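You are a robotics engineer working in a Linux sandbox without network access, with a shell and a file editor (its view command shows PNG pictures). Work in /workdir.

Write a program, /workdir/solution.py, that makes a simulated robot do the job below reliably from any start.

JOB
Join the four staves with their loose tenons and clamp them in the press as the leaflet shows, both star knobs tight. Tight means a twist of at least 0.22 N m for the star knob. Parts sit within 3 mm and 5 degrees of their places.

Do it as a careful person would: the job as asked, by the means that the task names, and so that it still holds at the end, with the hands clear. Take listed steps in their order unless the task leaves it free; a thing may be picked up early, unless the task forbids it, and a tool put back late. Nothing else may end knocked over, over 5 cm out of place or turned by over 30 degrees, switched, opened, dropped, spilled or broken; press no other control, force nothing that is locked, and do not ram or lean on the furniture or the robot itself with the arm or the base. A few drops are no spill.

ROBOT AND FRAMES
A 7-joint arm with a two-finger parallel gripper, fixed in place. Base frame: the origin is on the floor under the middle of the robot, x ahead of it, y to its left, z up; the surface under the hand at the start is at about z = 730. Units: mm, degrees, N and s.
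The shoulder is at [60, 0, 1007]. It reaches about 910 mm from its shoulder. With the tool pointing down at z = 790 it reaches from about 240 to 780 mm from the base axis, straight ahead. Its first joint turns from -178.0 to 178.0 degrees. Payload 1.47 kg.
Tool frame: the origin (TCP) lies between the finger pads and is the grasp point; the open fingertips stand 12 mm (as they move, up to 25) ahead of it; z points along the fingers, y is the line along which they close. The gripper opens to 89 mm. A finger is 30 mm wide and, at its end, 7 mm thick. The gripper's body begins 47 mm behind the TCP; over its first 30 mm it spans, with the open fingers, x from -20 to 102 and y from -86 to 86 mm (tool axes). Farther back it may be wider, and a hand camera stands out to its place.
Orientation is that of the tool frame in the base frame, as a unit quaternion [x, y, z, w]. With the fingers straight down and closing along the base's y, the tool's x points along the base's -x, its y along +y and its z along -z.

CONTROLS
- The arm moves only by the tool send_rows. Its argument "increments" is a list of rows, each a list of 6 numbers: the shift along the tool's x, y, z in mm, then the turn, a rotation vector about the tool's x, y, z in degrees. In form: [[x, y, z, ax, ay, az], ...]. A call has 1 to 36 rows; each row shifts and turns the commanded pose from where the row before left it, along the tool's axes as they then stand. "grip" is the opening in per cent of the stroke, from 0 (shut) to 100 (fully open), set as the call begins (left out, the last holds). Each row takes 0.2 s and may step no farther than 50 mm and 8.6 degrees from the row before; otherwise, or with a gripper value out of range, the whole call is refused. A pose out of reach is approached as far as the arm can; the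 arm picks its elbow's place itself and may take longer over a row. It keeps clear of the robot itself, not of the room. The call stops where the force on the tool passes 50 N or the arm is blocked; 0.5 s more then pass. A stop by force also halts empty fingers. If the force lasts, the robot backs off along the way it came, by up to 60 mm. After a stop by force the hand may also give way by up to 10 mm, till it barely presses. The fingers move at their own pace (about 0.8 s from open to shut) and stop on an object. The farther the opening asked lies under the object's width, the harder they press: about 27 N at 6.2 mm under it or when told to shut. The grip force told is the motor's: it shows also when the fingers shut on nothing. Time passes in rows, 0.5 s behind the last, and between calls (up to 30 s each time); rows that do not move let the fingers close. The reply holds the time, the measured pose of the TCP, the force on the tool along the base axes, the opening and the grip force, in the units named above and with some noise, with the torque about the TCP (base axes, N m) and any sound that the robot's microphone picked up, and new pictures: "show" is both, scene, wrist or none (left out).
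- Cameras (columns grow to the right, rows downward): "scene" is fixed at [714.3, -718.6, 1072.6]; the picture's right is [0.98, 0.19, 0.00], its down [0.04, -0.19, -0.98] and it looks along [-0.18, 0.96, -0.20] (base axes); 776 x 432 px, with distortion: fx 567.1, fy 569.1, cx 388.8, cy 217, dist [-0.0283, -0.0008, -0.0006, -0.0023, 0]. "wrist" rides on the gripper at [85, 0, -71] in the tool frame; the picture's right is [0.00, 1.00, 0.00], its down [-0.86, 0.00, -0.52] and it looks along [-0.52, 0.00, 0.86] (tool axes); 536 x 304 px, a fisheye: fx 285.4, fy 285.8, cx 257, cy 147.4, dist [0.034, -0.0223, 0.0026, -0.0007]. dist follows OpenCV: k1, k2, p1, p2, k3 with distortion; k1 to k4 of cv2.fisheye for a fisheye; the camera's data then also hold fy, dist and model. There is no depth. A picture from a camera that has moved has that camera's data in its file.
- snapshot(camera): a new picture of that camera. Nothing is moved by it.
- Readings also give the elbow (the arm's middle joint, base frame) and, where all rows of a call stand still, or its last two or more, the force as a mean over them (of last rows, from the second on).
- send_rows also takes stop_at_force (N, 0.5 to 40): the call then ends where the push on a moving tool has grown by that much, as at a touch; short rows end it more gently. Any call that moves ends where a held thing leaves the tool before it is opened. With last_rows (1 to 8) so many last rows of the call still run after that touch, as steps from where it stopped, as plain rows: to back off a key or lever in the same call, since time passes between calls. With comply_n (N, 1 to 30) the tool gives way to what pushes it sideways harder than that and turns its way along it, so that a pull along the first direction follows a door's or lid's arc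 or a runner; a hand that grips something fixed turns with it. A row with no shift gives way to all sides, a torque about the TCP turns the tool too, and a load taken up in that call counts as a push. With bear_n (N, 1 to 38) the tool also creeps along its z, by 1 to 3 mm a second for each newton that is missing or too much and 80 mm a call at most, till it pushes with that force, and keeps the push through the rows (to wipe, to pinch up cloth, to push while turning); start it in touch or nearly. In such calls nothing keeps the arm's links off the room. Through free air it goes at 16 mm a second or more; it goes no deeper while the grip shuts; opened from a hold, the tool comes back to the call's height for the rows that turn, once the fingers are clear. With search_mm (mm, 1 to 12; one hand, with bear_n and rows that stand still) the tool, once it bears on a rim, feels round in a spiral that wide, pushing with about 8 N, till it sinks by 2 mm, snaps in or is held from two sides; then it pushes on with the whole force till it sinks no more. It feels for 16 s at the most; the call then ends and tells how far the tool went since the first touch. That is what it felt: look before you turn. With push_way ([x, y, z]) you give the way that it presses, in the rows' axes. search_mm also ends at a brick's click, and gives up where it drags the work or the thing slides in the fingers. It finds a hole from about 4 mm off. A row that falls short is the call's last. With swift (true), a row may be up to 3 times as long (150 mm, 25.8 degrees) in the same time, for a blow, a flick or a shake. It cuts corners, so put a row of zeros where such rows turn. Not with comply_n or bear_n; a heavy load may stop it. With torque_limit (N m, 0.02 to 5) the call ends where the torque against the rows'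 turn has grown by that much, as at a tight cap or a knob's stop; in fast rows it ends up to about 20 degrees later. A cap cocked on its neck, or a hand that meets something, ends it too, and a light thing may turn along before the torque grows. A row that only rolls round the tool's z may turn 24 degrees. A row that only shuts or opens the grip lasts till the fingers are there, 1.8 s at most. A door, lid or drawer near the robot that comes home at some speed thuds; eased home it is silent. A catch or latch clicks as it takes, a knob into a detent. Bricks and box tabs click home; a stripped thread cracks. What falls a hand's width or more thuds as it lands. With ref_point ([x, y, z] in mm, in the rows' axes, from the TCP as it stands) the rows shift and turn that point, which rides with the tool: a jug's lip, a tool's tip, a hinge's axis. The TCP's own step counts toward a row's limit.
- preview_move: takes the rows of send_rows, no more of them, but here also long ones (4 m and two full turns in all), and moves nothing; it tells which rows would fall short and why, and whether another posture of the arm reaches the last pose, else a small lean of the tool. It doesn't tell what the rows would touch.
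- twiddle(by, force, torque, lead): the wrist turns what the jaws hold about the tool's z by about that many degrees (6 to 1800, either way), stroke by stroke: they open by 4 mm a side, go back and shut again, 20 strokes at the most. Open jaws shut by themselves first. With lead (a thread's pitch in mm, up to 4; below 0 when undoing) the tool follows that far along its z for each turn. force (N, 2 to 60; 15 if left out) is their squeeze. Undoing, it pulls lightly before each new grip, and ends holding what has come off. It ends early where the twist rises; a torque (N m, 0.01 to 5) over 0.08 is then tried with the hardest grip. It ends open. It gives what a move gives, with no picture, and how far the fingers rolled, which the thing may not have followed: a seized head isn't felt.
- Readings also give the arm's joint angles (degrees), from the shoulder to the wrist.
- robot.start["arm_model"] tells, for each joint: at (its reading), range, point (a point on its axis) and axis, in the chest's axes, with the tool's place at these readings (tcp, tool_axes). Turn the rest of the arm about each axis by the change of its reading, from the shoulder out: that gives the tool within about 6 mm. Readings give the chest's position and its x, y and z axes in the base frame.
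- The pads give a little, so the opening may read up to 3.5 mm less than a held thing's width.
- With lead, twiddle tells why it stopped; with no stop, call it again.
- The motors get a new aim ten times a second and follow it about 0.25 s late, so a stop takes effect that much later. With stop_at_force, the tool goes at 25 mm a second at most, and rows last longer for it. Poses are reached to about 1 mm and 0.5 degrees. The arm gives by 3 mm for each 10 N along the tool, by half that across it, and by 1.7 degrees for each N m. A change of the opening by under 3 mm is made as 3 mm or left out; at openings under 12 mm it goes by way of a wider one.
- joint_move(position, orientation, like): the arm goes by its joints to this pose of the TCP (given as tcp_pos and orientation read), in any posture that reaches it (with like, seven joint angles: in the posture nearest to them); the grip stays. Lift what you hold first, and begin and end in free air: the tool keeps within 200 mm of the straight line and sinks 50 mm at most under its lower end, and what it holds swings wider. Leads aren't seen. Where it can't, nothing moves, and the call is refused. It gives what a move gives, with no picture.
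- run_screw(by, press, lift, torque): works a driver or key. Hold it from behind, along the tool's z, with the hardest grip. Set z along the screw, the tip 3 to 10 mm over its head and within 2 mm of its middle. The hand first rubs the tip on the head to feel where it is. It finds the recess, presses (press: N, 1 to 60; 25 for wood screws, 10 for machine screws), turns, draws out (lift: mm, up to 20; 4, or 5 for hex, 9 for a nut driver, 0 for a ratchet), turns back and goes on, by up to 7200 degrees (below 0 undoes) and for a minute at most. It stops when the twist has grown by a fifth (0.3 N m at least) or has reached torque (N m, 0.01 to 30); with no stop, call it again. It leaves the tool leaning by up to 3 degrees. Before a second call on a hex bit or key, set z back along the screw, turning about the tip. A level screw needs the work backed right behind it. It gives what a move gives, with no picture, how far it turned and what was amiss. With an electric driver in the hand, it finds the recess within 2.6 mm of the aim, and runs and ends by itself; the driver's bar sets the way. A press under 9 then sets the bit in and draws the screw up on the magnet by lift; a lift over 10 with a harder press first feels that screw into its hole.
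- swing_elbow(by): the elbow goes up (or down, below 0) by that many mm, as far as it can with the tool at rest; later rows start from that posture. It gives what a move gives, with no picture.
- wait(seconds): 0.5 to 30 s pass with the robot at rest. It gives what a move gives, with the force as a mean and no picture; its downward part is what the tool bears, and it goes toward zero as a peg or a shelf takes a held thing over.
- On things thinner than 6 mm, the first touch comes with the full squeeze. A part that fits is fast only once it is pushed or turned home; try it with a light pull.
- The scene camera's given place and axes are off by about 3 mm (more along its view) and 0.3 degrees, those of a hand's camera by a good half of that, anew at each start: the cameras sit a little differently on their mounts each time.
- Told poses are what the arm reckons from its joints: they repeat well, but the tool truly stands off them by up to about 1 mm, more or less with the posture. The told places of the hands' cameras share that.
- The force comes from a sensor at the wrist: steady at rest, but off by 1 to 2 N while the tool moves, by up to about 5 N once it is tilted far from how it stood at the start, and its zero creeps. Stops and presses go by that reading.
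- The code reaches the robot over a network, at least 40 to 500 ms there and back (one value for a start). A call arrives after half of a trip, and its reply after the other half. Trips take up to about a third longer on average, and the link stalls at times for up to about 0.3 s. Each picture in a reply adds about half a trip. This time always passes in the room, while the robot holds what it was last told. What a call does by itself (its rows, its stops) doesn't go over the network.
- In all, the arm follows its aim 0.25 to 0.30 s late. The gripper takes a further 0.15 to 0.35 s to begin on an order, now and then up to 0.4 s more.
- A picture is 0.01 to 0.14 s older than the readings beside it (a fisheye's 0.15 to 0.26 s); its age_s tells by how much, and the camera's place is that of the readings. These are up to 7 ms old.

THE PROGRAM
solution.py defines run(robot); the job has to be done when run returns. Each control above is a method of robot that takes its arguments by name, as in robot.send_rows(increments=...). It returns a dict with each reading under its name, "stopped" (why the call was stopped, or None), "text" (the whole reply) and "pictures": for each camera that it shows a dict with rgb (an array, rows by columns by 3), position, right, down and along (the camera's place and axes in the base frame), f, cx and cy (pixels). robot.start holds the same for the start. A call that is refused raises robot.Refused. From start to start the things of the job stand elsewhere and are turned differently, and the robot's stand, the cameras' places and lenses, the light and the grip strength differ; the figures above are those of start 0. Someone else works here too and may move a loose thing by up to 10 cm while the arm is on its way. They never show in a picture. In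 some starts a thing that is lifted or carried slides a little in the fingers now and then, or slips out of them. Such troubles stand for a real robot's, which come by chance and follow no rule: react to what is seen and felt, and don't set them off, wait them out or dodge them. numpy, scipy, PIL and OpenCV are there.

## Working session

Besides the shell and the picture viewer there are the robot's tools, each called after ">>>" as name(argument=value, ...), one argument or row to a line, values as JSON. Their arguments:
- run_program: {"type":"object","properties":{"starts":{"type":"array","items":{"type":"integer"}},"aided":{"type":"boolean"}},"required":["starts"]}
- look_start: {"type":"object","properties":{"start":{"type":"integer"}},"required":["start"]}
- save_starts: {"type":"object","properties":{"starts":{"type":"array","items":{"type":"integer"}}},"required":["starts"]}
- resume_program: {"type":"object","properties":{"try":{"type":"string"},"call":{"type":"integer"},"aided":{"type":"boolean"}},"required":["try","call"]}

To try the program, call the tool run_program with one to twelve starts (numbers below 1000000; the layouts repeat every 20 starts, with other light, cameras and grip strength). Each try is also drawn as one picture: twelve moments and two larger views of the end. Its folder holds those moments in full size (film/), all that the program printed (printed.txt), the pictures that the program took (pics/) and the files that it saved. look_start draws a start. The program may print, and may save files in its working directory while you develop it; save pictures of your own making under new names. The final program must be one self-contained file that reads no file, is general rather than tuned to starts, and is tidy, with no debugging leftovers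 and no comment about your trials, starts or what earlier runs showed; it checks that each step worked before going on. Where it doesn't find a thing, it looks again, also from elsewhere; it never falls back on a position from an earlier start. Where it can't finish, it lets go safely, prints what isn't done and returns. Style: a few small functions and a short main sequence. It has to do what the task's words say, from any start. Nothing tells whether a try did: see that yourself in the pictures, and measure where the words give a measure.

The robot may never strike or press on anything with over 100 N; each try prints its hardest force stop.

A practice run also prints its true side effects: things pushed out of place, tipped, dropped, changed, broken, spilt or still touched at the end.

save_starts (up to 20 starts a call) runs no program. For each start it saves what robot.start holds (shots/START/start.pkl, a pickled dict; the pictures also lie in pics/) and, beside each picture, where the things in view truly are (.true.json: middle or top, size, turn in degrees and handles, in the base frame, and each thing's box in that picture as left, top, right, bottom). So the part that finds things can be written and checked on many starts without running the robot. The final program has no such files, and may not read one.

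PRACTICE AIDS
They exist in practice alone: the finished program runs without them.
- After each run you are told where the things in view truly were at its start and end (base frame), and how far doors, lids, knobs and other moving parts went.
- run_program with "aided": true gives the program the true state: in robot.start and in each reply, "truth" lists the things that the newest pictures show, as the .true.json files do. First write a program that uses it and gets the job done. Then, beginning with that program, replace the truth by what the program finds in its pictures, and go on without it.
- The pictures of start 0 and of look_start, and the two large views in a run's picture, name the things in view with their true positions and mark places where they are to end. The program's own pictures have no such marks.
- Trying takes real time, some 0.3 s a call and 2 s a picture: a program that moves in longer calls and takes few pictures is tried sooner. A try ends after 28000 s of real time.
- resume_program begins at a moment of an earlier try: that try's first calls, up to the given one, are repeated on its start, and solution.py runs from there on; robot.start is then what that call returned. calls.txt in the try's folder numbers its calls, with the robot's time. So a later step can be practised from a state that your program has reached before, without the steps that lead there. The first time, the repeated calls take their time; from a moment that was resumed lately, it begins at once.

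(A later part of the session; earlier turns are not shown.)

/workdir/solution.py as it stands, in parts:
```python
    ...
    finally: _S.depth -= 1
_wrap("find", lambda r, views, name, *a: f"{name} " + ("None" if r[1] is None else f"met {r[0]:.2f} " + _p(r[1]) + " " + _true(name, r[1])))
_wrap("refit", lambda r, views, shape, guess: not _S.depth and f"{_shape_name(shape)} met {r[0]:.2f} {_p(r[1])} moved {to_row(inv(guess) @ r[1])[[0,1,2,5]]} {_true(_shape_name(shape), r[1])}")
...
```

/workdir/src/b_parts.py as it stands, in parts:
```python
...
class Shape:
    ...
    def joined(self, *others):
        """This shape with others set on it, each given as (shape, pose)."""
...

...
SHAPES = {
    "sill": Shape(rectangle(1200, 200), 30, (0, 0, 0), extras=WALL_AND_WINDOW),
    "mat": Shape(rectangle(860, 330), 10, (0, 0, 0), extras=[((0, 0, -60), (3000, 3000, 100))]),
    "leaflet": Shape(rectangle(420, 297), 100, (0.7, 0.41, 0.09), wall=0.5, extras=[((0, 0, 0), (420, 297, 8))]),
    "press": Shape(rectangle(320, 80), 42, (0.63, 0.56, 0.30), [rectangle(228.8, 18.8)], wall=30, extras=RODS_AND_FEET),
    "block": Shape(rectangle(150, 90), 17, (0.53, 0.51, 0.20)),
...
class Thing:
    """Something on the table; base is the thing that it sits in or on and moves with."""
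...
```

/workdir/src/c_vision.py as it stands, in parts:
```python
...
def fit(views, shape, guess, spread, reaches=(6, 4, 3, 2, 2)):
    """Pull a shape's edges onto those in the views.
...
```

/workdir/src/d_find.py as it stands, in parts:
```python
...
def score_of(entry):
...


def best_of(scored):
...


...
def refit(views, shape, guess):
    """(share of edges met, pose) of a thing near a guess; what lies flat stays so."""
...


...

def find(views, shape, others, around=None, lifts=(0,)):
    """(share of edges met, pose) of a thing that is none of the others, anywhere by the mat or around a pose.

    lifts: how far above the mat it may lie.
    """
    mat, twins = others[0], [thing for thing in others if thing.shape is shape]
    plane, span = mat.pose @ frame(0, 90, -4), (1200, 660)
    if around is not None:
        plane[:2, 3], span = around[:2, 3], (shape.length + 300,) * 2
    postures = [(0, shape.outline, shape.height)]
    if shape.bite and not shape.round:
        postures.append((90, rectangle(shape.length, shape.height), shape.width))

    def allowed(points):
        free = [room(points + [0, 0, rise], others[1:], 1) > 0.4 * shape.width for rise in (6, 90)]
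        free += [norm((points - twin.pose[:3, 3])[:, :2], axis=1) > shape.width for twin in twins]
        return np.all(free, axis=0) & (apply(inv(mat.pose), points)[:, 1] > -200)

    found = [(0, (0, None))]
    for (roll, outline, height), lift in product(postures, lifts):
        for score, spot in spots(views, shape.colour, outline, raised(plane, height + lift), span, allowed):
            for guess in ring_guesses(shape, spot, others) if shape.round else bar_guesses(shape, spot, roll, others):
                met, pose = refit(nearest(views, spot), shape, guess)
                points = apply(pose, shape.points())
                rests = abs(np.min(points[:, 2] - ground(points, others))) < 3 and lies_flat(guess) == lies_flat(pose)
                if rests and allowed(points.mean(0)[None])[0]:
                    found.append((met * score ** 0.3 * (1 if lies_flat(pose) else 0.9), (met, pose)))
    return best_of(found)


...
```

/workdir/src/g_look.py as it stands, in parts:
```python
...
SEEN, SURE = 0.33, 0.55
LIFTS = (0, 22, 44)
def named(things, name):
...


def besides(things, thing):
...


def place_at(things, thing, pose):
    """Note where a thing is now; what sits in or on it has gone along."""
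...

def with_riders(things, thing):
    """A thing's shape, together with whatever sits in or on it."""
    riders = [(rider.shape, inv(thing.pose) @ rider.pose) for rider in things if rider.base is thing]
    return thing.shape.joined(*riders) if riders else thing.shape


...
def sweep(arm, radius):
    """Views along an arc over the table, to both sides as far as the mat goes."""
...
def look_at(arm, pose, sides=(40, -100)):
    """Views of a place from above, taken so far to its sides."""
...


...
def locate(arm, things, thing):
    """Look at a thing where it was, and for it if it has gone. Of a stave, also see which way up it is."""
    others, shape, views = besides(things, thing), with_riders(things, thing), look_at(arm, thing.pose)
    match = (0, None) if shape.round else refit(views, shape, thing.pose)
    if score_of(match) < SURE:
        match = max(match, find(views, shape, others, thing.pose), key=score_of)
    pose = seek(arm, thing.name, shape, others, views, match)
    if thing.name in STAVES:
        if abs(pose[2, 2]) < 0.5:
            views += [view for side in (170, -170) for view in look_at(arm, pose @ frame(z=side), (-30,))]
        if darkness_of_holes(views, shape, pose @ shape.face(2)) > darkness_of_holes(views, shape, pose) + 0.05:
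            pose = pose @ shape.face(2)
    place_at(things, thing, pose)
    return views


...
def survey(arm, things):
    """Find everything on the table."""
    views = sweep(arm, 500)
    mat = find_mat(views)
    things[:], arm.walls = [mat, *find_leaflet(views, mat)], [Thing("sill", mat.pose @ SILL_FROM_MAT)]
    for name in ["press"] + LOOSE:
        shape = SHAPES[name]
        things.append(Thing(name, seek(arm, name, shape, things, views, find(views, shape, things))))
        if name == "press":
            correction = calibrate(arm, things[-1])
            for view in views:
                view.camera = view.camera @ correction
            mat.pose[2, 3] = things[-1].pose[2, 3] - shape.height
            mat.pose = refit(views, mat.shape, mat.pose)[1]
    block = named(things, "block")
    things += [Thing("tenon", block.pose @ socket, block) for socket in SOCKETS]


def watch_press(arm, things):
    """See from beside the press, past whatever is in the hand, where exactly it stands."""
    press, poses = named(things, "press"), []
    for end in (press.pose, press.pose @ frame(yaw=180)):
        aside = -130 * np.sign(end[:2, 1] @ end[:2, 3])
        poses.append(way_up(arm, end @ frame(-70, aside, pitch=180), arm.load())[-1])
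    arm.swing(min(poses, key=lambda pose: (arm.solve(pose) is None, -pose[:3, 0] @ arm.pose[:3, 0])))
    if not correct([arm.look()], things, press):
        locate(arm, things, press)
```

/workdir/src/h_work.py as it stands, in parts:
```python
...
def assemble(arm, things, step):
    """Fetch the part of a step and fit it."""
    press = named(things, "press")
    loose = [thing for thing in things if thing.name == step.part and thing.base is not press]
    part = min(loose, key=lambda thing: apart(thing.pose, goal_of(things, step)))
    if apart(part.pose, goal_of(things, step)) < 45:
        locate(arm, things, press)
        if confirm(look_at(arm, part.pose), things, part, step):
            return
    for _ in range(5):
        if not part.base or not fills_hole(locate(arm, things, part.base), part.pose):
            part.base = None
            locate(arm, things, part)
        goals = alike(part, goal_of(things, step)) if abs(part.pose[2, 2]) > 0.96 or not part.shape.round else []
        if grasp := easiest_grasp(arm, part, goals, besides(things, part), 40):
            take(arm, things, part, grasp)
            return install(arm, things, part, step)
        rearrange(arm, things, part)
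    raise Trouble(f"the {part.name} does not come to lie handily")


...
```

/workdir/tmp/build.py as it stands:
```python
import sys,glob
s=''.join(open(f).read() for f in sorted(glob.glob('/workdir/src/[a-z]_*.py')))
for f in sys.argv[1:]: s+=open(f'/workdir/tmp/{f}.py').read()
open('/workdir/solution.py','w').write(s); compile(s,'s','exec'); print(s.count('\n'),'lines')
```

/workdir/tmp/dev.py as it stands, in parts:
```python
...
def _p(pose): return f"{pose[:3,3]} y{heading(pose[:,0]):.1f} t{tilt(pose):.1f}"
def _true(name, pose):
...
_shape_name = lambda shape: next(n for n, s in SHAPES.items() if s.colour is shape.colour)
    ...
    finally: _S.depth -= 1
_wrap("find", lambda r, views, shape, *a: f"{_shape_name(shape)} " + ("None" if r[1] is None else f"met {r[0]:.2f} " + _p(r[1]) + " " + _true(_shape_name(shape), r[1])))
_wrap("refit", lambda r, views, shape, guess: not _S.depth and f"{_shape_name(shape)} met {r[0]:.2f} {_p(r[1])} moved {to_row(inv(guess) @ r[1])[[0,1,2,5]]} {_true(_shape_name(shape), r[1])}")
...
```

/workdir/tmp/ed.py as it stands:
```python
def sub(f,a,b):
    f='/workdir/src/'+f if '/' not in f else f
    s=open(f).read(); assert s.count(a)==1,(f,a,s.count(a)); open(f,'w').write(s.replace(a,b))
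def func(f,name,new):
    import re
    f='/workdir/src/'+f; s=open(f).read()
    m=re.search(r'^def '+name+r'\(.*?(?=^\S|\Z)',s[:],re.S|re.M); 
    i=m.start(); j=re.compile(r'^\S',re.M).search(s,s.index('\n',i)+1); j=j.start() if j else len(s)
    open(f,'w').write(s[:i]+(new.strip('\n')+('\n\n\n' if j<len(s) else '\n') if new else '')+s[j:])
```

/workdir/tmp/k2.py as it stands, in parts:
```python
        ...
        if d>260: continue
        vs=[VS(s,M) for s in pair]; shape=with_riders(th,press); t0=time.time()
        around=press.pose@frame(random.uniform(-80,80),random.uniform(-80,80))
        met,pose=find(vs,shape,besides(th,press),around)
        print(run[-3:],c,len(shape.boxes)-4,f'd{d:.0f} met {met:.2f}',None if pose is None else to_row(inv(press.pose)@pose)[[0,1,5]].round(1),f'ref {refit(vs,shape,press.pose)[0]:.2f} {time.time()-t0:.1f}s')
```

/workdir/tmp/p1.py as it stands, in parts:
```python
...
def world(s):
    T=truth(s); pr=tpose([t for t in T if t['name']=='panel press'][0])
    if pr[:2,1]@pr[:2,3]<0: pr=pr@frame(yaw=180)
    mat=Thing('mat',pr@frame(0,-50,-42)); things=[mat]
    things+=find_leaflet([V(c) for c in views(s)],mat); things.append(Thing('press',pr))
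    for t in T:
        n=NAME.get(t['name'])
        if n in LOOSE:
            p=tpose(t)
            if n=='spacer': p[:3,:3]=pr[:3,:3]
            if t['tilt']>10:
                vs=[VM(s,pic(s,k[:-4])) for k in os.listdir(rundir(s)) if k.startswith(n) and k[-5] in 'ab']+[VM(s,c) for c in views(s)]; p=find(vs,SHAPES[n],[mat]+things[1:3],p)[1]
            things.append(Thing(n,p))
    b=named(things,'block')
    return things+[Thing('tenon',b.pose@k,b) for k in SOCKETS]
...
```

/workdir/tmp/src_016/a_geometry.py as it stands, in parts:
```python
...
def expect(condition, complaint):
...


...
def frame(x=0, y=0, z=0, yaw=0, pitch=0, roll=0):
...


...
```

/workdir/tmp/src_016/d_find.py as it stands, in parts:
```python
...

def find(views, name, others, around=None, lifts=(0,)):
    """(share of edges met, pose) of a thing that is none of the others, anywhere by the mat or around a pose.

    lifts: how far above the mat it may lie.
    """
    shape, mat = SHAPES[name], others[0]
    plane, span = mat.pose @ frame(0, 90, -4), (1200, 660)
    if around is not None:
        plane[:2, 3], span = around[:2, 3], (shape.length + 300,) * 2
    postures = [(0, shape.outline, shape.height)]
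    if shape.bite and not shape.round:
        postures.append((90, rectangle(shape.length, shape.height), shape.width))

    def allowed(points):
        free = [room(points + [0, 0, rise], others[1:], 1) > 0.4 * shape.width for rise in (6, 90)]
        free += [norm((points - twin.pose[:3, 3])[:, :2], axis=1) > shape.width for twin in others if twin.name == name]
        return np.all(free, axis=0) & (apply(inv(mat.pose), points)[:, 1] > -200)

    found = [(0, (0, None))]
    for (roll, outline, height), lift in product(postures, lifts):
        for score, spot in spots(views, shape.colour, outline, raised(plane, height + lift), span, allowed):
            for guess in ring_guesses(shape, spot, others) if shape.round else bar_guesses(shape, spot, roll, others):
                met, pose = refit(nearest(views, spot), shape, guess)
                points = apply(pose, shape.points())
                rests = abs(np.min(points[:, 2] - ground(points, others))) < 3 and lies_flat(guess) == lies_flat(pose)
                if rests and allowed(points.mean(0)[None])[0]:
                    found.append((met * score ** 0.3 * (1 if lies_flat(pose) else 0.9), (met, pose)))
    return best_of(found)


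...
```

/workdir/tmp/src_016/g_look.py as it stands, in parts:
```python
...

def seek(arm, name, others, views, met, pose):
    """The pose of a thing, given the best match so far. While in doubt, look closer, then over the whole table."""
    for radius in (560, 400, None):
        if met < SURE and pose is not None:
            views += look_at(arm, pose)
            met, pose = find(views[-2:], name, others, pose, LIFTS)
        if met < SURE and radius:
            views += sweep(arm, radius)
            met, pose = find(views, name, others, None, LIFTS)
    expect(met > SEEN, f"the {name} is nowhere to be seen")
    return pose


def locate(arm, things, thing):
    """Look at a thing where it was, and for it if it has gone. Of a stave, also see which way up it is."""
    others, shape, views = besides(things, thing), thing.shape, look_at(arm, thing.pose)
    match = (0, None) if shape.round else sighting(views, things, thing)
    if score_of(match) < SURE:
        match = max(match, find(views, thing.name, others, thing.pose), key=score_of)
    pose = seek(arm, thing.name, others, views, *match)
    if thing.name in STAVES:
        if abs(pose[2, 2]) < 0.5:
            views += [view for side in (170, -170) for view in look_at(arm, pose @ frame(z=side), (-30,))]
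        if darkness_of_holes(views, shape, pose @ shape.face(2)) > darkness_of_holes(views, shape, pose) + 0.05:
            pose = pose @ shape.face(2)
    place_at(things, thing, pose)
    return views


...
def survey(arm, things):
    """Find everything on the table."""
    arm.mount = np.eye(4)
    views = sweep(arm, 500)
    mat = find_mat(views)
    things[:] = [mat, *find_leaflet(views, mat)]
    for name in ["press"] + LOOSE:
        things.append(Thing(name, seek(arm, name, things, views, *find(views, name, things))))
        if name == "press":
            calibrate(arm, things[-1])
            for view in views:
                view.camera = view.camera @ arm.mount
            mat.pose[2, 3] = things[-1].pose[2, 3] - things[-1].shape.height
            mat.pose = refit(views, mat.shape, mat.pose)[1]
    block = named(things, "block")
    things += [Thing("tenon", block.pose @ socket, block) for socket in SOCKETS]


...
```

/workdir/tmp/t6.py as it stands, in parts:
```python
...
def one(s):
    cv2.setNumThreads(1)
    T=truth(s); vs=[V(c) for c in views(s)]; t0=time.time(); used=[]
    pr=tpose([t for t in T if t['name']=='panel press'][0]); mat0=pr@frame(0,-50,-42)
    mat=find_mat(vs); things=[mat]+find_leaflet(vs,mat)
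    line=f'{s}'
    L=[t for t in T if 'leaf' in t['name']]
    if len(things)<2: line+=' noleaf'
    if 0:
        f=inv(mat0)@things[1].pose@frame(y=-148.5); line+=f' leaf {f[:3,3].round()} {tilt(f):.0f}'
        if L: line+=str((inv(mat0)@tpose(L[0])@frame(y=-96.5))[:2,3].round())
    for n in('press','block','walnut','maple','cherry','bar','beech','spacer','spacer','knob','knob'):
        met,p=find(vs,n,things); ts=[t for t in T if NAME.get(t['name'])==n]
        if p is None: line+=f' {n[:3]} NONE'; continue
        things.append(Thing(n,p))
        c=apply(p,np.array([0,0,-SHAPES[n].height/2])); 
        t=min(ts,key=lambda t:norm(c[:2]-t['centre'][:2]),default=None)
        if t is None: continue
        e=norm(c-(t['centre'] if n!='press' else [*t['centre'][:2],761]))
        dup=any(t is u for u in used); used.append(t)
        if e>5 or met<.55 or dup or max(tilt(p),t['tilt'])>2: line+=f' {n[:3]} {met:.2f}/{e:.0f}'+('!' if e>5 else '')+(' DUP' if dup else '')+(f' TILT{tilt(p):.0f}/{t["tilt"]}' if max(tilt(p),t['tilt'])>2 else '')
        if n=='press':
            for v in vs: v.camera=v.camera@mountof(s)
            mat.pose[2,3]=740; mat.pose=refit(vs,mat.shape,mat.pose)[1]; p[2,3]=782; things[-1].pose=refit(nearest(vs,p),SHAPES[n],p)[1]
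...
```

```bash
cd /workdir/tmp && python - <<'E'
from ed import *
sub('d_find.py','def find(views, shape, others, around=None, lifts=(0,)):','def find(views, name, others, around=None, lifts=(0,)):')
sub('d_find.py','''    mat, twins = others[0], [thing for thing in others if thing.shape is shape]
''','''    shape, mat = SHAPES[name], others[0]
''')
sub('d_find.py','for twin in twins]','for twin in others if twin.name == name]')
func('g_look.py','with_riders','''
def with_riders(things, thing):
    """A thing's shape, together with whatever sits in or on it."""
    return thing.shape.joined(*((rider.shape, inv(thing.pose) @ rider.pose) for rider in things if rider.base is thing))
''')
func('g_look.py','seek','''
def seek(arm, name, others, views, met, pose):
    """The pose of a thing, given the best match so far. While in doubt, look closer, then over the whole table."""
    for radius in (560, 400, None):
        if met < SURE and pose is not None:
            views += look_at(arm, pose)
            met, pose = find(views[-2:], name, others, pose, LIFTS)
        if met < SURE and radius:
            views += sweep(arm, radius)
            met, pose = find(views, name, others, None, LIFTS)
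    expect(met > SEEN, f"the {name} is nowhere to be seen")
    return pose
''')
sub('g_look.py','''besides(things, thing), with_riders(things, thing), look_at(arm, thing.pose)
    match = (0, None) if shape.round else refit(views, shape, thing.pose)
''','''besides(things, thing), thing.shape, look_at(arm, thing.pose)
    match = (0, None) if shape.round else refit(views, with_riders(things, thing), thing.pose)
''')
sub('g_look.py','find(views, shape, others, thing.pose)','find(views, thing.name, others, thing.pose)')
sub('g_look.py','seek(arm, thing.name, shape, others, views, match)','seek(arm, thing.name, others, views, *match)')
sub('g_look.py','''        shape = SHAPES[name]
        things.append(Thing(name, seek(arm, name, shape, things, views, find(views, shape, things))))
''','''        things.append(Thing(name, seek(arm, name, things, views, *find(views, name, things))))
''')
sub('g_look.py','''things[-1].pose[2, 3] - shape.height''','''things[-1].pose[2, 3] - things[-1].shape.height''')
sub('g_look.py','''        locate(arm, things, press)
''','''        locate_press(arm, things)
''')
sub('g_look.py','''def watch_press(''','''def locate_press(arm, things):
    """Look for the press, with all that is on it, around where it was."""
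    press = named(things, "press")
    views, shape = look_at(arm, press.pose, (130, -170)), with_riders(things, press)
    match = refit(views, shape, press.pose)
    if score_of(match) < SURE:
        guesses = (press.pose @ frame(x, y, yaw=yaw) for x, y, yaw in product(range(-100, 101, 25), range(-110, 111, 11), (-4, 4)))
        rough = best_of(fit(views, shape, guess, [15, 8, 0.1, 0.001, 0.001, 4], (12, 8, 5, 3)) for guess in guesses)
        match = refit(views, shape, rough)
    expect(score_of(match) > SEEN, "the press is nowhere to be seen")
    place_at(things, press, match[1])


def watch_press(''')
sub('h_work.py','''        locate(arm, things, press)
''','''        locate_press(arm, things)
''')
sub('/workdir/tmp/dev.py','lambda r, views, shape, *a: f"{_shape_name(shape)} " + ("None" if r[1] is None else f"met {r[0]:.2f} " + _p(r[1]) + " " + _true(_shape_name(shape), r[1])))','lambda r, views, name, *a: f"{name} " + ("None" if r[1] is None else f"met {r[0]:.2f} " + _p(r[1]) + " " + _true(name, r[1])))')
sub('/workdir/tmp/p1.py',"p=find(vs,SHAPES[n],","p=find(vs,n,")
sub('/workdir/tmp/k2.py',"""        met,pose=find(vs,shape,besides(th,press),around)""","""        around=around@frame(yaw=random.uniform(-5,5)); guesses = (around @ frame(x, y, yaw=yaw) for x, y, yaw in product(range(-100, 101, 25), range(-110, 111, 11), (-4, 4)))
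        met,pose=refit(vs,shape,best_of(fit(vs, shape, guess, [15, 8, 0.1, 0.001, 0.001, 4], (12, 8, 5, 3)) for guess in guesses))""")
E
timeout 560 python k2.py
```

```text
200 424 9 d226 met 0.76 [ 0.3 -1.8  0.2] ref 0.77 16.9s
200 570 15 d189 met 0.32 [ 5.8 -0.6 -0. ] ref 0.53 26.7s
201 396 12 d198 met 0.75 [-0.7  1.4  0. ] ref 0.74 18.4s
213 216 6 d203 met 0.55 [17.4 40.4  2.8] ref 0.00 9.6s
213 300 9 d227 met 0.79 [-1.   1.8  0.1] ref 0.79 13.2s
213 366 11 d203 met 0.72 [0.3 0.7 0.2] ref 0.72 16.8s
213 449 13 d226 met 0.68 [0.3 3.  0.1] ref 0.68 20.9s
213 661 17 d40 met 0.44 [61.9  1.1 -0.4] ref 0.12 30.7s
213 790 17 d40 met 0.37 [59.8  1.  -0.4] ref 0.14 35.9s
215 284 6 d243 met 0.82 [-0.5  2.3  0.8] ref 0.82 9.0s
215 368 9 d229 met 0.90 [-0.8  0.1 -0.4] ref 0.90 11.2s
215 524 15 d211 met 0.64 [ 0.9  0.7 -0.1] ref 0.64 23.4s
```

```bash
cd /workdir && (cd tmp && timeout 280 python mock.py 138 2>&1 | tail -4) && python tmp/build.py dev && cp -r src tmp/src_019
```

```text
   spacer t90 lean 80 cost 20 w24.0 0.3s
   spacer t145 None 0.1s
   spacer t0 lean 30 cost 8 w24.0 2.2s
473 calls [np.float64(975.3), np.float64(975.5)]
1242 lines
```

>>> run_program(
  starts=[300,303,305,306,307,310,311,312,313,315,318,319],
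  aided=true,
)

```text
start 300: the program ran to its end; ended at 1458 s after 798 calls; force stops 0; side effects: none; picture: runs/019_start300/film.png
truly, at the start (base frame, mm): walnut stave middle [271.0, 561.0, 761.0], turned 146.0 degrees; loose tenon middle [687.0, 114.0, 760.0], turned -45.0 degrees; loose tenon middle [722.0, 78.0, 760.0], turned -45.0 degrees; maple stave middle [97.0, 400.0, 757.0], turned -45.0 degrees; loose tenon middle [757.0, 43.0, 760.0], turned -45.0 degrees; loose tenon middle [721.0, 148.0, 760.0], turned -45.0 degrees; cherry stave middle [300.0, 619.0, 758.0], turned 138.0 degrees; loose tenon middle [756.0, 112.0, 760.0], turned -45.0 degrees; loose tenon middle [791.0, 77.0, 760.0], turned -45.0 degrees; beech stave middle [226.0, 441.0, 759.0], turned -54.0 degrees; clamp bar middle [396.0, 170.0, 751.0], turned -45.0 degrees; nylon spacer middle [390.0, 103.0, 745.0], turned 164.0 degrees; nylon spacer middle [659.0, -1.0, 745.0], turned -55.0 degrees; star knob middle [593.0, 77.0, 752.0], turned -168.0 degrees; star knob middle [899.0, 182.0, 741.0], turned 128.0 degrees; panel press middle [506.0, 279.0, 854.0], turned -45.0 degrees
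truly, at the end (base frame, mm): walnut stave middle [505.0, 279.0, 791.0], turned 135.0 degrees; maple stave middle [505.0, 279.0, 829.0], turned -45.0 degrees; cherry stave middle [505.0, 278.0, 864.0], turned 135.0 degrees; beech stave middle [505.0, 278.0, 901.0], turned 135.0 degrees; clamp bar middle [505.0, 280.0, 931.0], turned -45.0 degrees; nylon spacer middle [408.0, 376.0, 947.0], turned 162.0 degrees; nylon spacer middle [602.0, 182.0, 947.0], turned -55.0 degrees; star knob middle [408.0, 377.0, 963.0], turned 12.0 degrees; star knob middle [603.0, 181.0, 963.0], turned -21.0 degrees; panel press middle [506.0, 279.0, 854.0], turned -45.0 degrees; tenon block middle [739.0, 95.0, 749.0], turned -45.0 degrees; striped board parts board middle [470.0, 244.0, 735.0], turned -45.0 degrees
[120] the walnut did not go all the way in

start 303: the program ran to its end; ended at 1414 s after 823 calls; force stops 0; side effects: none; picture: runs/019_start303/film.png
truly, at the start (base frame, mm): walnut stave middle [456.0, 529.0, 761.0], turned 90.0 degrees; loose tenon middle [516.0, -55.0, 760.0], turned -90.0 degrees; loose tenon middle [516.0, -105.0, 760.0], turned -90.0 degrees; maple stave middle [480.0, 387.0, 757.0], turned 1.0 degrees; loose tenon middle [516.0, -155.0, 760.0], turned -90.0 degrees; loose tenon middle [564.0, -55.0, 760.0], turned -90.0 degrees; cherry stave middle [560.0, 531.0, 758.0], turned 101.0 degrees; loose tenon middle [564.0, -105.0, 760.0], turned -90.0 degrees; loose tenon middle [564.0, -155.0, 760.0], turned -90.0 degrees; beech stave middle [304.0, 488.0, 759.0], turned 88.0 degrees; clamp bar middle [350.0, 190.0, 751.0], turned -90.0 degrees; nylon spacer middle [277.0, -3.0, 735.0], turned -45.0 degrees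; nylon spacer middle [788.0, -37.0, 735.0], turned -16.0 degrees; star knob middle [445.0, -20.0, 752.0], turned 3.0 degrees; star knob middle [277.0, 89.0, 744.0], turned -140.0 degrees; panel press middle [505.0, 190.0, 854.0], turned -90.0 degrees
truly, at the end (base frame, mm): walnut stave middle [505.0, 190.0, 791.0], turned 90.0 degrees; maple stave middle [504.0, 191.0, 829.0], turned -90.0 degrees; cherry stave middle [504.0, 190.0, 864.0], turned 90.0 degrees; beech stave middle [503.0, 189.0, 901.0], turned -90.0 degrees; clamp bar middle [504.0, 190.0, 931.0], turned -90.0 degrees; nylon spacer middle [504.0, 328.0, 947.0], turned -44.0 degrees; nylon spacer middle [505.0, 53.0, 947.0], turned -15.0 degrees; star knob middle [505.0, 52.0, 963.0], turned -80.0 degrees; star knob middle [505.0, 328.0, 963.0], turned 129.0 degrees; panel press middle [505.0, 190.0, 854.0], turned -90.0 degrees; tenon block middle [540.0, -105.0, 749.0], turned -90.0 degrees; striped board parts board middle [455.0, 190.0, 735.0], turned -90.0 degrees
[251] the maple found no way in

start 305: the program ran to its end; ended at 1619 s after 930 calls; force stops 0; side effects: none; picture: runs/019_start305/film.png
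truly, at the start (base frame, mm): walnut stave middle [552.0, 370.0, 761.0], turned 88.0 degrees; loose tenon middle [466.0, -205.0, 760.0], turned -90.0 degrees; loose tenon middle [466.0, -255.0, 760.0], turned -90.0 degrees; maple stave middle [249.0, 371.0, 757.0], turned -83.0 degrees; loose tenon middle [466.0, -305.0, 760.0], turned -90.0 degrees; loose tenon middle [514.0, -205.0, 760.0], turned -90.0 degrees; cherry stave middle [423.0, 408.0, 758.0], turned -78.0 degrees; loose tenon middle [514.0, -255.0, 760.0], turned -90.0 degrees; loose tenon middle [514.0, -305.0, 760.0], turned -90.0 degrees; beech stave middle [365.0, 345.0, 759.0], turned -90.0 degrees; clamp bar middle [293.0, -8.0, 751.0], turned 102.0 degrees; nylon spacer middle [417.0, -279.0, 745.0], turned -161.0 degrees; nylon spacer middle [676.0, -286.0, 735.0], turned -124.0 degrees; star knob middle [322.0, -361.0, 752.0], turned -67.0 degrees; star knob middle [268.0, -219.0, 752.0], turned 117.0 degrees
truly, at the end (base frame, mm): walnut stave middle [455.0, 40.0, 791.0], turned -90.0 degrees; maple stave middle [454.0, 39.0, 829.0], turned -90.0 degrees; cherry stave middle [454.0, 38.0, 864.0], turned -90.0 degrees; beech stave middle [454.0, 38.0, 901.0], turned -90.0 degrees; clamp bar middle [455.0, 40.0, 931.0], turned 90.0 degrees; nylon spacer middle [454.0, 178.0, 947.0], turned -141.0 degrees; nylon spacer middle [391.0, 100.0, 752.0], turned 76.0 degrees; star knob middle [322.0, -361.0, 752.0], turned -67.0 degrees; star knob middle [268.0, -219.0, 752.0], turned 117.0 degrees; striped board leaflet middle [694.0, 263.0, 863.0], turned -89.0 degrees; panel press middle [455.0, 40.0, 854.0], turned -90.0 degrees; striped board parts board middle [405.0, 40.0, 735.0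], turned -90.0 degrees
[93] the walnut did not go all the way in
[416] the beech slipped out of the fingers
[465] the bar slipped out of the fingers
[523] the spacer slipped out of the fingers
[539] the spacer slipped out of the fingers
[590] the spacer slipped out of the fingers
[639] the hand cannot get at the spacer
[744] the hand cannot get at the spacer
[756] the hand cannot get at the spacer
[810] the hand cannot get at the spacer
[822] the hand cannot get at the spacer
[924] the hand cannot get at the spacer
[930] the hand cannot get at the spacer
[930] not done: assemble spacer
[930] not done: assemble knob
[930] not done: assemble knob
[930] not done: run_down knob
[930] not done: tighten knob
[930] not done: tighten knob
[930] not done: tighten knob
[930] not done: tighten knob

start 306: the program ran to its end; ended at 855 s after 476 calls; force stops 0; side effects: none; picture: runs/019_start306/film.png
truly, at the start (base frame, mm): walnut stave middle [490.0, 245.0, 761.0], turned -90.0 degrees; loose tenon middle [516.0, -305.0, 760.0], turned -90.0 degrees; loose tenon middle [516.0, -355.0, 760.0], turned -90.0 degrees; maple stave middle [308.0, 259.0, 757.0], turned 103.0 degrees; loose tenon middle [516.0, -405.0, 760.0], turned -90.0 degrees; loose tenon middle [564.0, -305.0, 760.0], turned -90.0 degrees; cherry stave middle [555.0, 301.0, 758.0], turned 84.0 degrees; loose tenon middle [564.0, -355.0, 760.0], turned -90.0 degrees; loose tenon middle [564.0, -405.0, 760.0], turned -90.0 degrees; beech stave middle [415.0, 245.0, 759.0], turned -90.0 degrees; clamp bar middle [350.0, -60.0, 751.0], turned -90.0 degrees; nylon spacer middle [275.0, -159.0, 735.0], turned -102.0 degrees; nylon spacer middle [708.0, -344.0, 735.0],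 turned 31.0 degrees; star knob middle [395.0, -263.0, 752.0], turned -179.0 degrees; star knob middle [428.0, -348.0, 752.0], turned -55.0 degrees; striped board leaflet middle [745.0, 206.0, 863.0], turned -89.0 degrees
truly, at the end (base frame, mm): walnut stave middle [505.0, -59.0, 791.0], turned -90.0 degrees; maple stave middle [505.0, -59.0, 829.0], turned 90.0 degrees; cherry stave middle [504.0, -59.0, 864.0], turned -90.0 degrees; beech stave middle [505.0, -60.0, 901.0], turned -90.0 degrees; clamp bar middle [506.0, -59.0, 931.0], turned -90.0 degrees; nylon spacer middle [275.0, -159.0, 735.0], turned -102.0 degrees; nylon spacer middle [708.0, -344.0, 735.0], turned 31.0 degrees; star knob middle [395.0, -263.0, 752.0], turned -179.0 degrees; star knob middle [428.0, -348.0, 752.0], turned -55.0 degrees; tenon block middle [540.0, -355.0, 749.0], turned -90.0 degrees; striped board parts board middle [455.0, -60.0, 735.0], turned -90.0 degrees; panel press middle [505.0, -60.0, 854.0], turned -90.0 degrees
[389] the fingers were held up over the bar
[427] a move was refused: it found no way there; nothing moved
[434] a move was refused: it found no way there; nothing moved
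[441] a move was refused: it found no way there; nothing moved
[448] a move was refused: it found no way there; nothing moved
[455] a move was refused: it found no way there; nothing moved
[462] a move was refused: it found no way there; nothing moved
[469] a move was refused: it found no way there; nothing moved
[476] a move was refused: it found no way there; nothing moved
[476] not done: assemble spacer
[476] not done: assemble spacer
[476] not done: assemble knob
[476] not done: assemble knob
[476] not done: run_down knob
[476] not done: tighten knob
[476] not done: tighten knob
[476] not done: tighten knob
[476] not done: tighten knob

start 307: the program ran to its end; ended at 916 s after 542 calls; force stops 0; side effects: none; picture: runs/019_start307/film.png
truly, at the start (base frame, mm): walnut stave middle [256.0, 236.0, 761.0], turned 91.0 degrees; loose tenon middle [466.0, -105.0, 760.0], turned -90.0 degrees; loose tenon middle [466.0, -155.0, 760.0], turned -90.0 degrees; maple stave middle [308.0, 456.0, 757.0], turned 97.0 degrees; loose tenon middle [466.0, -205.0, 760.0], turned -90.0 degrees; loose tenon middle [514.0, -105.0, 760.0], turned -90.0 degrees; cherry stave middle [533.0, 451.0, 758.0], turned -94.0 degrees; loose tenon middle [514.0, -155.0, 760.0], turned -90.0 degrees; loose tenon middle [514.0, -205.0, 760.0], turned -90.0 degrees; beech stave middle [401.0, 520.0, 759.0], turned 116.0 degrees; clamp bar middle [315.0, 86.0, 751.0], turned 95.0 degrees; nylon spacer middle [404.0, -130.0, 745.0], turned 116.0 degrees; nylon spacer middle [687.0, 15.0, 735.0], turned 111.0 degrees; star knob middle [333.0, -217.0, 752.0], turned 39.0 degrees; star knob middle [226.0, -85.0, 744.0], turned 89.0 degrees; panel press middle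 [455.0, 140.0, 854.0], turned -90.0 degrees
truly, at the end (base frame, mm): walnut stave middle [455.0, 140.0, 791.0], turned 90.0 degrees; maple stave middle [455.0, 140.0, 829.0], turned 90.0 degrees; cherry stave middle [455.0, 141.0, 864.0], turned 91.0 degrees; beech stave middle [455.0, 141.0, 901.0], turned 91.0 degrees; clamp bar middle [455.0, 141.0, 931.0], turned 90.0 degrees; nylon spacer middle [455.0, 3.0, 947.0], turned 144.0 degrees; nylon spacer middle [455.0, 279.0, 947.0], turned 111.0 degrees; star knob middle [333.0, -217.0, 752.0], turned 39.0 degrees; star knob middle [226.0, -85.0, 744.0], turned 89.0 degrees; tenon block middle [490.0, -155.0, 749.0], turned -90.0 degrees
[493] a move was refused: it found no way there; nothing moved
[500] a move was refused: it found no way there; nothing moved
[507] a move was refused: it found no way there; nothing moved
[514] a move was refused: it found no way there; nothing moved
[521] a move was refused: it found no way there; nothing moved
[528] a move was refused: it found no way there; nothing moved
[535] a move was refused: it found no way there; nothing moved
[542] a move was refused: it found no way there; nothing moved
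[542] not done: assemble knob
[542] not done: assemble knob
[542] not done: run_down knob
[542] not done: tighten knob
[542] not done: tighten knob
[542] not done: tighten knob
[542] not done: tighten knob

start 310: the program ran to its end; ended at 808 s after 470 calls; force stops 0; side effects: none; picture: runs/019_start310/film.png
truly, at the start (base frame, mm): walnut stave middle [455.0, 224.0, 761.0], turned -90.0 degrees; loose tenon middle [516.0, -405.0, 760.0], turned -90.0 degrees; loose tenon middle [516.0, -455.0, 760.0], turned -90.0 degrees; maple stave middle [608.0, 20.0, 757.0], turned -93.0 degrees; loose tenon middle [516.0, -505.0, 760.0], turned -90.0 degrees; loose tenon middle [564.0, -405.0, 760.0], turned -90.0 degrees; cherry stave middle [565.0, 145.0, 758.0], turned -90.0 degrees; loose tenon middle [564.0, -455.0, 760.0], turned -90.0 degrees; loose tenon middle [564.0, -505.0, 760.0], turned -90.0 degrees; beech stave middle [415.0, 145.0, 759.0], turned -90.0 degrees; clamp bar middle [350.0, -160.0, 751.0], turned -90.0 degrees; nylon spacer middle [283.0, -257.0, 741.0], turned -136.0 degrees; nylon spacer middle [393.0, -522.0, 745.0], turned -162.0 degrees; star knob middle [338.0, -476.0, 752.0], turned 35.0 degrees; star knob middle [684.0, -491.0, 741.0], turned 57.0 degrees; panel press middle [505.0, -160.0, 854.0], turned -90.0 degrees
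truly, at the end (base frame, mm): walnut stave middle [505.0, -160.0, 791.0], turned -90.0 degrees; maple stave middle [504.0, -160.0, 829.0], turned 90.0 degrees; cherry stave middle [504.0, -161.0, 864.0], turned -90.0 degrees; beech stave middle [503.0, -161.0, 901.0], turned -90.0 degrees; clamp bar middle [505.0, -161.0, 931.0], turned -90.0 degrees; nylon spacer middle [283.0, -257.0, 741.0], turned -136.0 degrees; nylon spacer middle [393.0, -522.0, 745.0], turned -162.0 degrees; star knob middle [338.0, -476.0, 752.0], turned 35.0 degrees; star knob middle [684.0, -491.0, 741.0], turned 57.0 degrees; striped board parts board middle [455.0, -160.0, 735.0], turned -90.0 degrees; panel press middle [505.0, -160.0, 854.0], turned -90.0 degrees
[421] a move was refused: it found no way there; nothing moved
[428] a move was refused: it found no way there; nothing moved
[435] a move was refused: it found no way there; nothing moved
[442] a move was refused: it found no way there; nothing moved
[449] a move was refused: it found no way there; nothing moved
[456] a move was refused: it found no way there; nothing moved
[463] a move was refused: it found no way there; nothing moved
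[470] a move was refused: it found no way there; nothing moved
[470] not done: assemble spacer
[470] not done: assemble spacer
[470] not done: assemble knob
[470] not done: assemble knob
[470] not done: run_down knob
[470] not done: tighten knob
[470] not done: tighten knob
[470] not done: tighten knob
[470] not done: tighten knob

start 311: the program ran to its end; ended at 1630 s after 735 calls; force stops 0; side effects: none; picture: runs/019_start311/film.png
truly, at the start (base frame, mm): walnut stave middle [467.0, 227.0, 761.0], turned -93.0 degrees; loose tenon middle [516.0, -305.0, 760.0], turned -90.0 degrees; loose tenon middle [516.0, -355.0, 760.0], turned -90.0 degrees; maple stave middle [315.0, 275.0, 757.0], turned -90.0 degrees; loose tenon middle [516.0, -405.0, 760.0], turned -90.0 degrees; loose tenon middle [564.0, -305.0, 760.0], turned -90.0 degrees; cherry stave middle [565.0, 245.0, 758.0], turned -90.0 degrees; loose tenon middle [564.0, -355.0, 760.0], turned -90.0 degrees; loose tenon middle [564.0, -405.0, 760.0], turned -90.0 degrees; beech stave middle [405.0, 333.0, 759.0], turned -81.0 degrees; clamp bar middle [312.0, -288.0, 751.0], turned 102.0 degrees; nylon spacer middle [443.0, -249.0, 745.0], turned 71.0 degrees; nylon spacer middle [463.0, -293.0, 745.0], turned -91.0 degrees; star knob middle [421.0, -458.0, 752.0], turned -60.0 degrees; star knob middle [731.0, -464.0, 741.0], turned 92.0 degrees; panel press middle [505.0, -60.0, 854.0], turned -90.0 degrees
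truly, at the end (base frame, mm): walnut stave middle [505.0, -60.0, 791.0], turned 90.0 degrees; maple stave middle [504.0, -59.0, 829.0], turned -90.0 degrees; cherry stave middle [504.0, -58.0, 864.0], turned -90.0 degrees; beech stave middle [504.0, -58.0, 901.0], turned -90.0 degrees; clamp bar middle [504.0, -59.0, 931.0], turned 90.0 degrees; nylon spacer middle [505.0, 78.0, 947.0], turned 71.0 degrees; nylon spacer middle [504.0, -197.0, 947.0], turned -92.0 degrees; star knob middle [505.0, 78.0, 963.0], turned 114.0 degrees; star knob middle [504.0, -198.0, 963.0], turned -49.0 degrees; panel press middle [505.0, -60.0, 854.0], turned -90.0 degrees; tenon block middle [540.0, -355.0, 749.0], turned -90.0 degrees; striped board parts board middle [455.0, -60.0, 735.0], turned -90.0 degrees
[277] the tenon did not go all the way in

start 312: the program ran to its end; ended at 242 s after 151 calls; force stops 0; side effects: none; picture: runs/019_start312/film.png
truly, at the start (base frame, mm): walnut stave middle [490.0, 195.0, 761.0], turned -90.0 degrees; loose tenon middle [516.0, -355.0, 760.0], turned -90.0 degrees; loose tenon middle [516.0, -405.0, 760.0], turned -90.0 degrees; maple stave middle [328.0, 178.0, 757.0], turned -64.0 degrees; loose tenon middle [516.0, -455.0, 760.0], turned -90.0 degrees; loose tenon middle [564.0, -355.0, 760.0], turned -90.0 degrees; cherry stave middle [579.0, 267.0, 758.0], turned 88.0 degrees; loose tenon middle [564.0, -405.0, 760.0], turned -90.0 degrees; loose tenon middle [564.0, -455.0, 760.0], turned -90.0 degrees; beech stave middle [415.0, 195.0, 759.0], turned -90.0 degrees; clamp bar middle [350.0, -110.0, 751.0], turned -90.0 degrees; nylon spacer middle [572.0, -515.0, 745.0], turned 41.0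 degrees; nylon spacer middle [690.0, -325.0, 735.0], turned 26.0 degrees; star knob middle [292.0, -247.0, 752.0], turned 45.0 degrees; star knob middle [452.0, -399.0, 752.0], turned -46.0 degrees; panel press middle [505.0, -110.0, 854.0], turned -90.0 degrees
truly, at the end (base frame, mm): walnut stave middle [462.0, 195.0, 749.0], turned -89.0 degrees; loose tenon middle [516.0, -355.0, 760.0], turned -90.0 degrees; loose tenon middle [516.0, -405.0, 760.0], turned -90.0 degrees; maple stave middle [328.0, 178.0, 757.0], turned -64.0 degrees; loose tenon middle [516.0, -455.0, 760.0], turned -90.0 degrees; loose tenon middle [564.0, -355.0, 760.0], turned -90.0 degrees; cherry stave middle [579.0, 267.0, 758.0], turned 88.0 degrees; loose tenon middle [564.0, -405.0, 760.0], turned -90.0 degrees; loose tenon middle [564.0, -455.0, 760.0], turned -90.0 degrees; beech stave middle [415.0, 195.0, 759.0], turned -90.0 degrees; clamp bar middle [350.0, -110.0, 751.0], turned -90.0 degrees; nylon spacer middle [572.0, -515.0, 745.0], turned 41.0 degrees; nylon spacer middle [690.0, -325.0, 735.0], turned 26.0 degrees; star knob middle [292.0, -247.0, 752.0], turned 45.0 degrees; star knob middle [452.0, -399.0, 752.0], turned -46.0 degrees; striped board leaflet middle [747.0, 109.0, 863.0], turned -90.0 degrees
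[65] the walnut slipped out of the fingers
[79] the hand cannot get at the walnut
[91] the hand cannot get at the walnut
[103] the hand cannot get at the walnut
[115] the hand cannot get at the walnut
[127] the hand cannot get at the walnut
[139] the hand cannot get at the walnut
[151] the hand cannot get at the walnut
[151] not done: assemble walnut
[151] not done: assemble tenon
[151] not done: assemble tenon
[151] not done: assemble maple
[151] not done: assemble tenon
[151] not done: assemble tenon
[151] not done: assemble cherry
[151] not done: assemble tenon
[151] not done: assemble tenon
[151] not done: assemble beech
[151] not done: assemble bar
[151] not done: assemble spacer
[151] not done: assemble spacer
[151] not done: assemble knob
[151] not done: assemble knob
[151] not done: run_down knob
[151] not done: tighten knob
[151] not done: tighten knob
[151] not done: tighten knob
[151] not done: tighten knob

start 313: the program ran to its end; ended at 818 s after 441 calls; force stops 0; side effects: none; picture: runs/019_start313/film.png
truly, at the start (base frame, mm): walnut stave middle [173.0, 590.0, 761.0], turned -45.0 degrees; loose tenon middle [581.0, 220.0, 760.0], turned -45.0 degrees; loose tenon middle [616.0, 185.0, 760.0], turned -45.0 degrees; maple stave middle [19.0, 477.0, 757.0], turned 141.0 degrees; loose tenon middle [651.0, 149.0, 760.0], turned -45.0 degrees; loose tenon middle [614.0, 254.0, 760.0], turned -45.0 degrees; cherry stave middle [226.0, 643.0, 758.0], turned -45.0 degrees; loose tenon middle [650.0, 218.0, 760.0], turned -45.0 degrees; loose tenon middle [685.0, 183.0, 760.0], turned -45.0 degrees; beech stave middle [120.0, 537.0, 759.0], turned -45.0 degrees; clamp bar middle [290.0, 276.0, 751.0], turned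 -45.0 degrees; nylon spacer middle [435.0, 148.0, 745.0], turned 180.0 degrees; nylon spacer middle [687.0, 86.0, 745.0], turned 24.0 degrees; star knob middle [244.0, 213.0, 744.0], turned -45.0 degrees; star knob middle [552.0, 24.0, 752.0], turned -131.0 degrees; panel press middle [400.0, 385.0, 854.0], turned -45.0 degrees
truly, at the end (base frame, mm): walnut stave middle [397.0, 383.0, 791.0], turned -43.0 degrees; maple stave middle [397.0, 383.0, 829.0], turned 137.0 degrees; cherry stave middle [396.0, 383.0, 864.0], turned -43.0 degrees; beech stave middle [396.0, 383.0, 901.0], turned -42.0 degrees; clamp bar middle [395.0, 381.0, 965.0], turned -44.0 degrees; nylon spacer middle [435.0, 148.0, 745.0], turned 180.0 degrees; nylon spacer middle [687.0, 86.0, 745.0], turned 24.0 degrees; star knob middle [244.0, 213.0, 744.0], turned -45.0 degrees; star knob middle [552.0, 24.0, 752.0], turned -131.0 degrees; tenon block middle [633.0, 202.0, 749.0], turned -45.0 degrees; panel press middle [397.0, 383.0, 854.0], turned -43.0 degrees; striped board parts board middle [364.0, 350.0, 735.0], turned -45.0 degrees
[403] the bar did not go all the way in
[404] the bar slipped out of the fingers
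[411] the press is nowhere to be seen
[417] the press is nowhere to be seen
[423] the press is nowhere to be seen
[429] the press is nowhere to be seen
[435] the press is nowhere to be seen
[441] the press is nowhere to be seen
[441] not done: assemble bar
[441] not done: assemble spacer
[441] not done: assemble spacer
[441] not done: assemble knob
[441] not done: assemble knob
[441] not done: run_down knob
[441] not done: tighten knob
[441] not done: tighten knob
[441] not done: tighten knob
[441] not done: tighten knob

start 315: the program ran to its end; ended at 1243 s after 699 calls; force stops 0; side effects: none; picture: runs/019_start315/film.png
truly, at the start (base frame, mm): walnut stave middle [244.0, 590.0, 761.0], turned -45.0 degrees; loose tenon middle [651.0, 220.0, 760.0], turned -45.0 degrees; loose tenon middle [687.0, 185.0, 760.0], turned -45.0 degrees; maple stave middle [76.0, 519.0, 757.0], turned -71.0 degrees; loose tenon middle [722.0, 149.0, 760.0], turned -45.0 degrees; loose tenon middle [685.0, 254.0, 760.0], turned -45.0 degrees; cherry stave middle [259.0, 709.0, 758.0], turned 141.0 degrees; loose tenon middle [721.0, 218.0, 760.0], turned -45.0 degrees; loose tenon middle [756.0, 183.0, 760.0], turned -45.0 degrees; beech stave middle [208.0, 570.0, 759.0], turned -49.0 degrees; clamp bar middle [375.0, 267.0, 751.0], turned -52.0 degrees; nylon spacer middle [783.0, 111.0, 745.0], turned -92.0 degrees; nylon spacer middle [573.0, -41.0, 735.0], turned 152.0 degrees; star knob middle [845.0, 194.0, 744.0], turned 130.0 degrees; star knob middle [546.0, 59.0, 752.0], turned 23.0 degrees; striped board parts board middle [435.0, 350.0, 735.0], turned -45.0 degrees
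truly, at the end (base frame, mm): walnut stave middle [469.0, 385.0, 791.0], turned -45.0 degrees; maple stave middle [469.0, 385.0, 829.0], turned 135.0 degrees; cherry stave middle [469.0, 385.0, 864.0], turned 135.0 degrees; beech stave middle [468.0, 384.0, 901.0], turned 135.0 degrees; clamp bar middle [469.0, 385.0, 931.0], turned 135.0 degrees; nylon spacer middle [372.0, 483.0, 947.0], turned -91.0 degrees; nylon spacer middle [567.0, 288.0, 947.0], turned 152.0 degrees; star knob middle [567.0, 287.0, 963.0], turned -67.0 degrees; star knob middle [373.0, 483.0, 963.0], turned -144.0 degrees; panel press middle [470.0, 385.0, 854.0], turned -45.0 degrees; tenon block middle [704.0, 202.0, 749.0], turned -45.0 degrees; striped board parts board middle [435.0, 350.0, 735.0], turned -45.0 degrees

start 318: the program ran to its end; ended at 1949 s after 988 calls; force stops 0; side effects: none; picture: runs/019_start318/film.png
truly, at the start (base frame, mm): walnut stave middle [244.0, 520.0, 761.0], turned -45.0 degrees; loose tenon middle [651.0, 149.0, 760.0], turned -45.0 degrees; loose tenon middle [687.0, 114.0, 760.0], turned -45.0 degrees; maple stave middle [138.0, 414.0, 757.0], turned -45.0 degrees; loose tenon middle [722.0, 78.0, 760.0], turned -45.0 degrees; loose tenon middle [685.0, 183.0, 760.0], turned -45.0 degrees; cherry stave middle [307.0, 607.0, 758.0], turned 132.0 degrees; loose tenon middle [721.0, 148.0, 760.0], turned -45.0 degrees; loose tenon middle [756.0, 112.0, 760.0], turned -45.0 degrees; beech stave middle [191.0, 467.0, 759.0], turned -45.0 degrees; clamp bar middle [361.0, 205.0, 751.0], turned -45.0 degrees; nylon spacer middle [507.0, -42.0, 741.0], turned -44.0 degrees; nylon spacer middle [814.0, 87.0, 745.0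], turned -14.0 degrees; star knob middle [327.0, 158.0, 752.0], turned -104.0 degrees; star knob middle [655.0, 1.0, 752.0], turned -98.0 degrees; panel press middle [470.0, 315.0, 854.0], turned -45.0 degrees
truly, at the end (base frame, mm): walnut stave middle [470.0, 315.0, 791.0], turned -45.0 degrees; maple stave middle [470.0, 314.0, 829.0], turned -45.0 degrees; cherry stave middle [470.0, 313.0, 864.0], turned -45.0 degrees; beech stave middle [469.0, 313.0, 901.0], turned -45.0 degrees; clamp bar middle [470.0, 314.0, 931.0], turned -45.0 degrees; nylon spacer middle [372.0, 412.0, 947.0], turned -11.0 degrees; nylon spacer middle [567.0, 217.0, 947.0], turned -12.0 degrees; star knob middle [372.0, 412.0, 963.0], turned 35.0 degrees; star knob middle [567.0, 217.0, 963.0], turned -170.0 degrees; panel press middle [470.0, 314.0, 854.0], turned -45.0 degrees; tenon block middle [704.0, 131.0, 749.0], turned -45.0 degrees; striped board parts board middle [435.0, 279.0, 735.0], turned -45.0 degrees
[121] the walnut did not go all the way in
[171] the walnut did not go all the way in
[200] the walnut slipped out of the fingers
[316] the walnut did not go all the way in

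start 319: the program ran to its end; ended at 952 s after 449 calls; force stops 0; side effects: none; picture: runs/019_start319/film.png
truly, at the start (base frame, mm): walnut stave middle [315.0, 520.0, 761.0], turned -45.0 degrees; loose tenon middle [722.0, 149.0, 760.0], turned -45.0 degrees; loose tenon middle [757.0, 114.0, 760.0], turned -45.0 degrees; maple stave middle [144.0, 450.0, 757.0], turned 113.0 degrees; loose tenon middle [793.0, 78.0, 760.0], turned -45.0 degrees; loose tenon middle [756.0, 183.0, 760.0], turned -45.0 degrees; cherry stave middle [318.0, 591.0, 758.0], turned 125.0 degrees; loose tenon middle [791.0, 148.0, 760.0], turned -45.0 degrees; loose tenon middle [827.0, 112.0, 760.0], turned -45.0 degrees; beech stave middle [262.0, 467.0, 759.0], turned -45.0 degrees; clamp bar middle [431.0, 205.0, 751.0], turned -45.0 degrees; nylon spacer middle [894.0, 210.0, 735.0], turned 10.0 degrees; nylon spacer middle [651.0, -123.0, 735.0], turned -175.0 degrees; star knob middle [657.0, 56.0, 752.0], turned 81.0 degrees; star knob middle [774.0, -58.0, 752.0], turned 163.0 degrees; striped board parts board middle [506.0, 279.0, 735.0], turned -45.0 degrees
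truly, at the end (base frame, mm): walnut stave middle [541.0, 314.0, 791.0], turned -45.0 degrees; maple stave middle [540.0, 314.0, 829.0], turned -45.0 degrees; cherry stave middle [539.0, 315.0, 864.0], turned -45.0 degrees; beech stave middle [539.0, 315.0, 901.0], turned -45.0 degrees; clamp bar middle [541.0, 314.0, 931.0], turned -45.0 degrees; nylon spacer middle [894.0, 210.0, 735.0], turned 10.0 degrees; nylon spacer middle [651.0, -123.0, 735.0], turned -175.0 degrees; star knob middle [657.0, 56.0, 752.0], turned 81.0 degrees; star knob middle [774.0, -58.0, 752.0], turned 163.0 degrees; tenon block middle [774.0, 131.0, 749.0], turned -45.0 degrees; panel press middle [541.0, 315.0, 854.0], turned -45.0 degrees; striped board parts board middle [506.0, 279.0, 735.0], turned -45.0 degrees
[407] the hand cannot get at the spacer
[413] the hand cannot get at the spacer
[419] the hand cannot get at the spacer
[425] the hand cannot get at the spacer
[431] the hand cannot get at the spacer
[437] the hand cannot get at the spacer
[443] the hand cannot get at the spacer
[449] the hand cannot get at the spacer
[449] not done: assemble spacer
[449] not done: assemble spacer
[449] not done: assemble knob
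[449] not done: assemble knob
[449] not done: run_down knob
[449] not done: tighten knob
[449] not done: tighten knob
[449] not done: tighten knob
[449] not done: tighten knob
```

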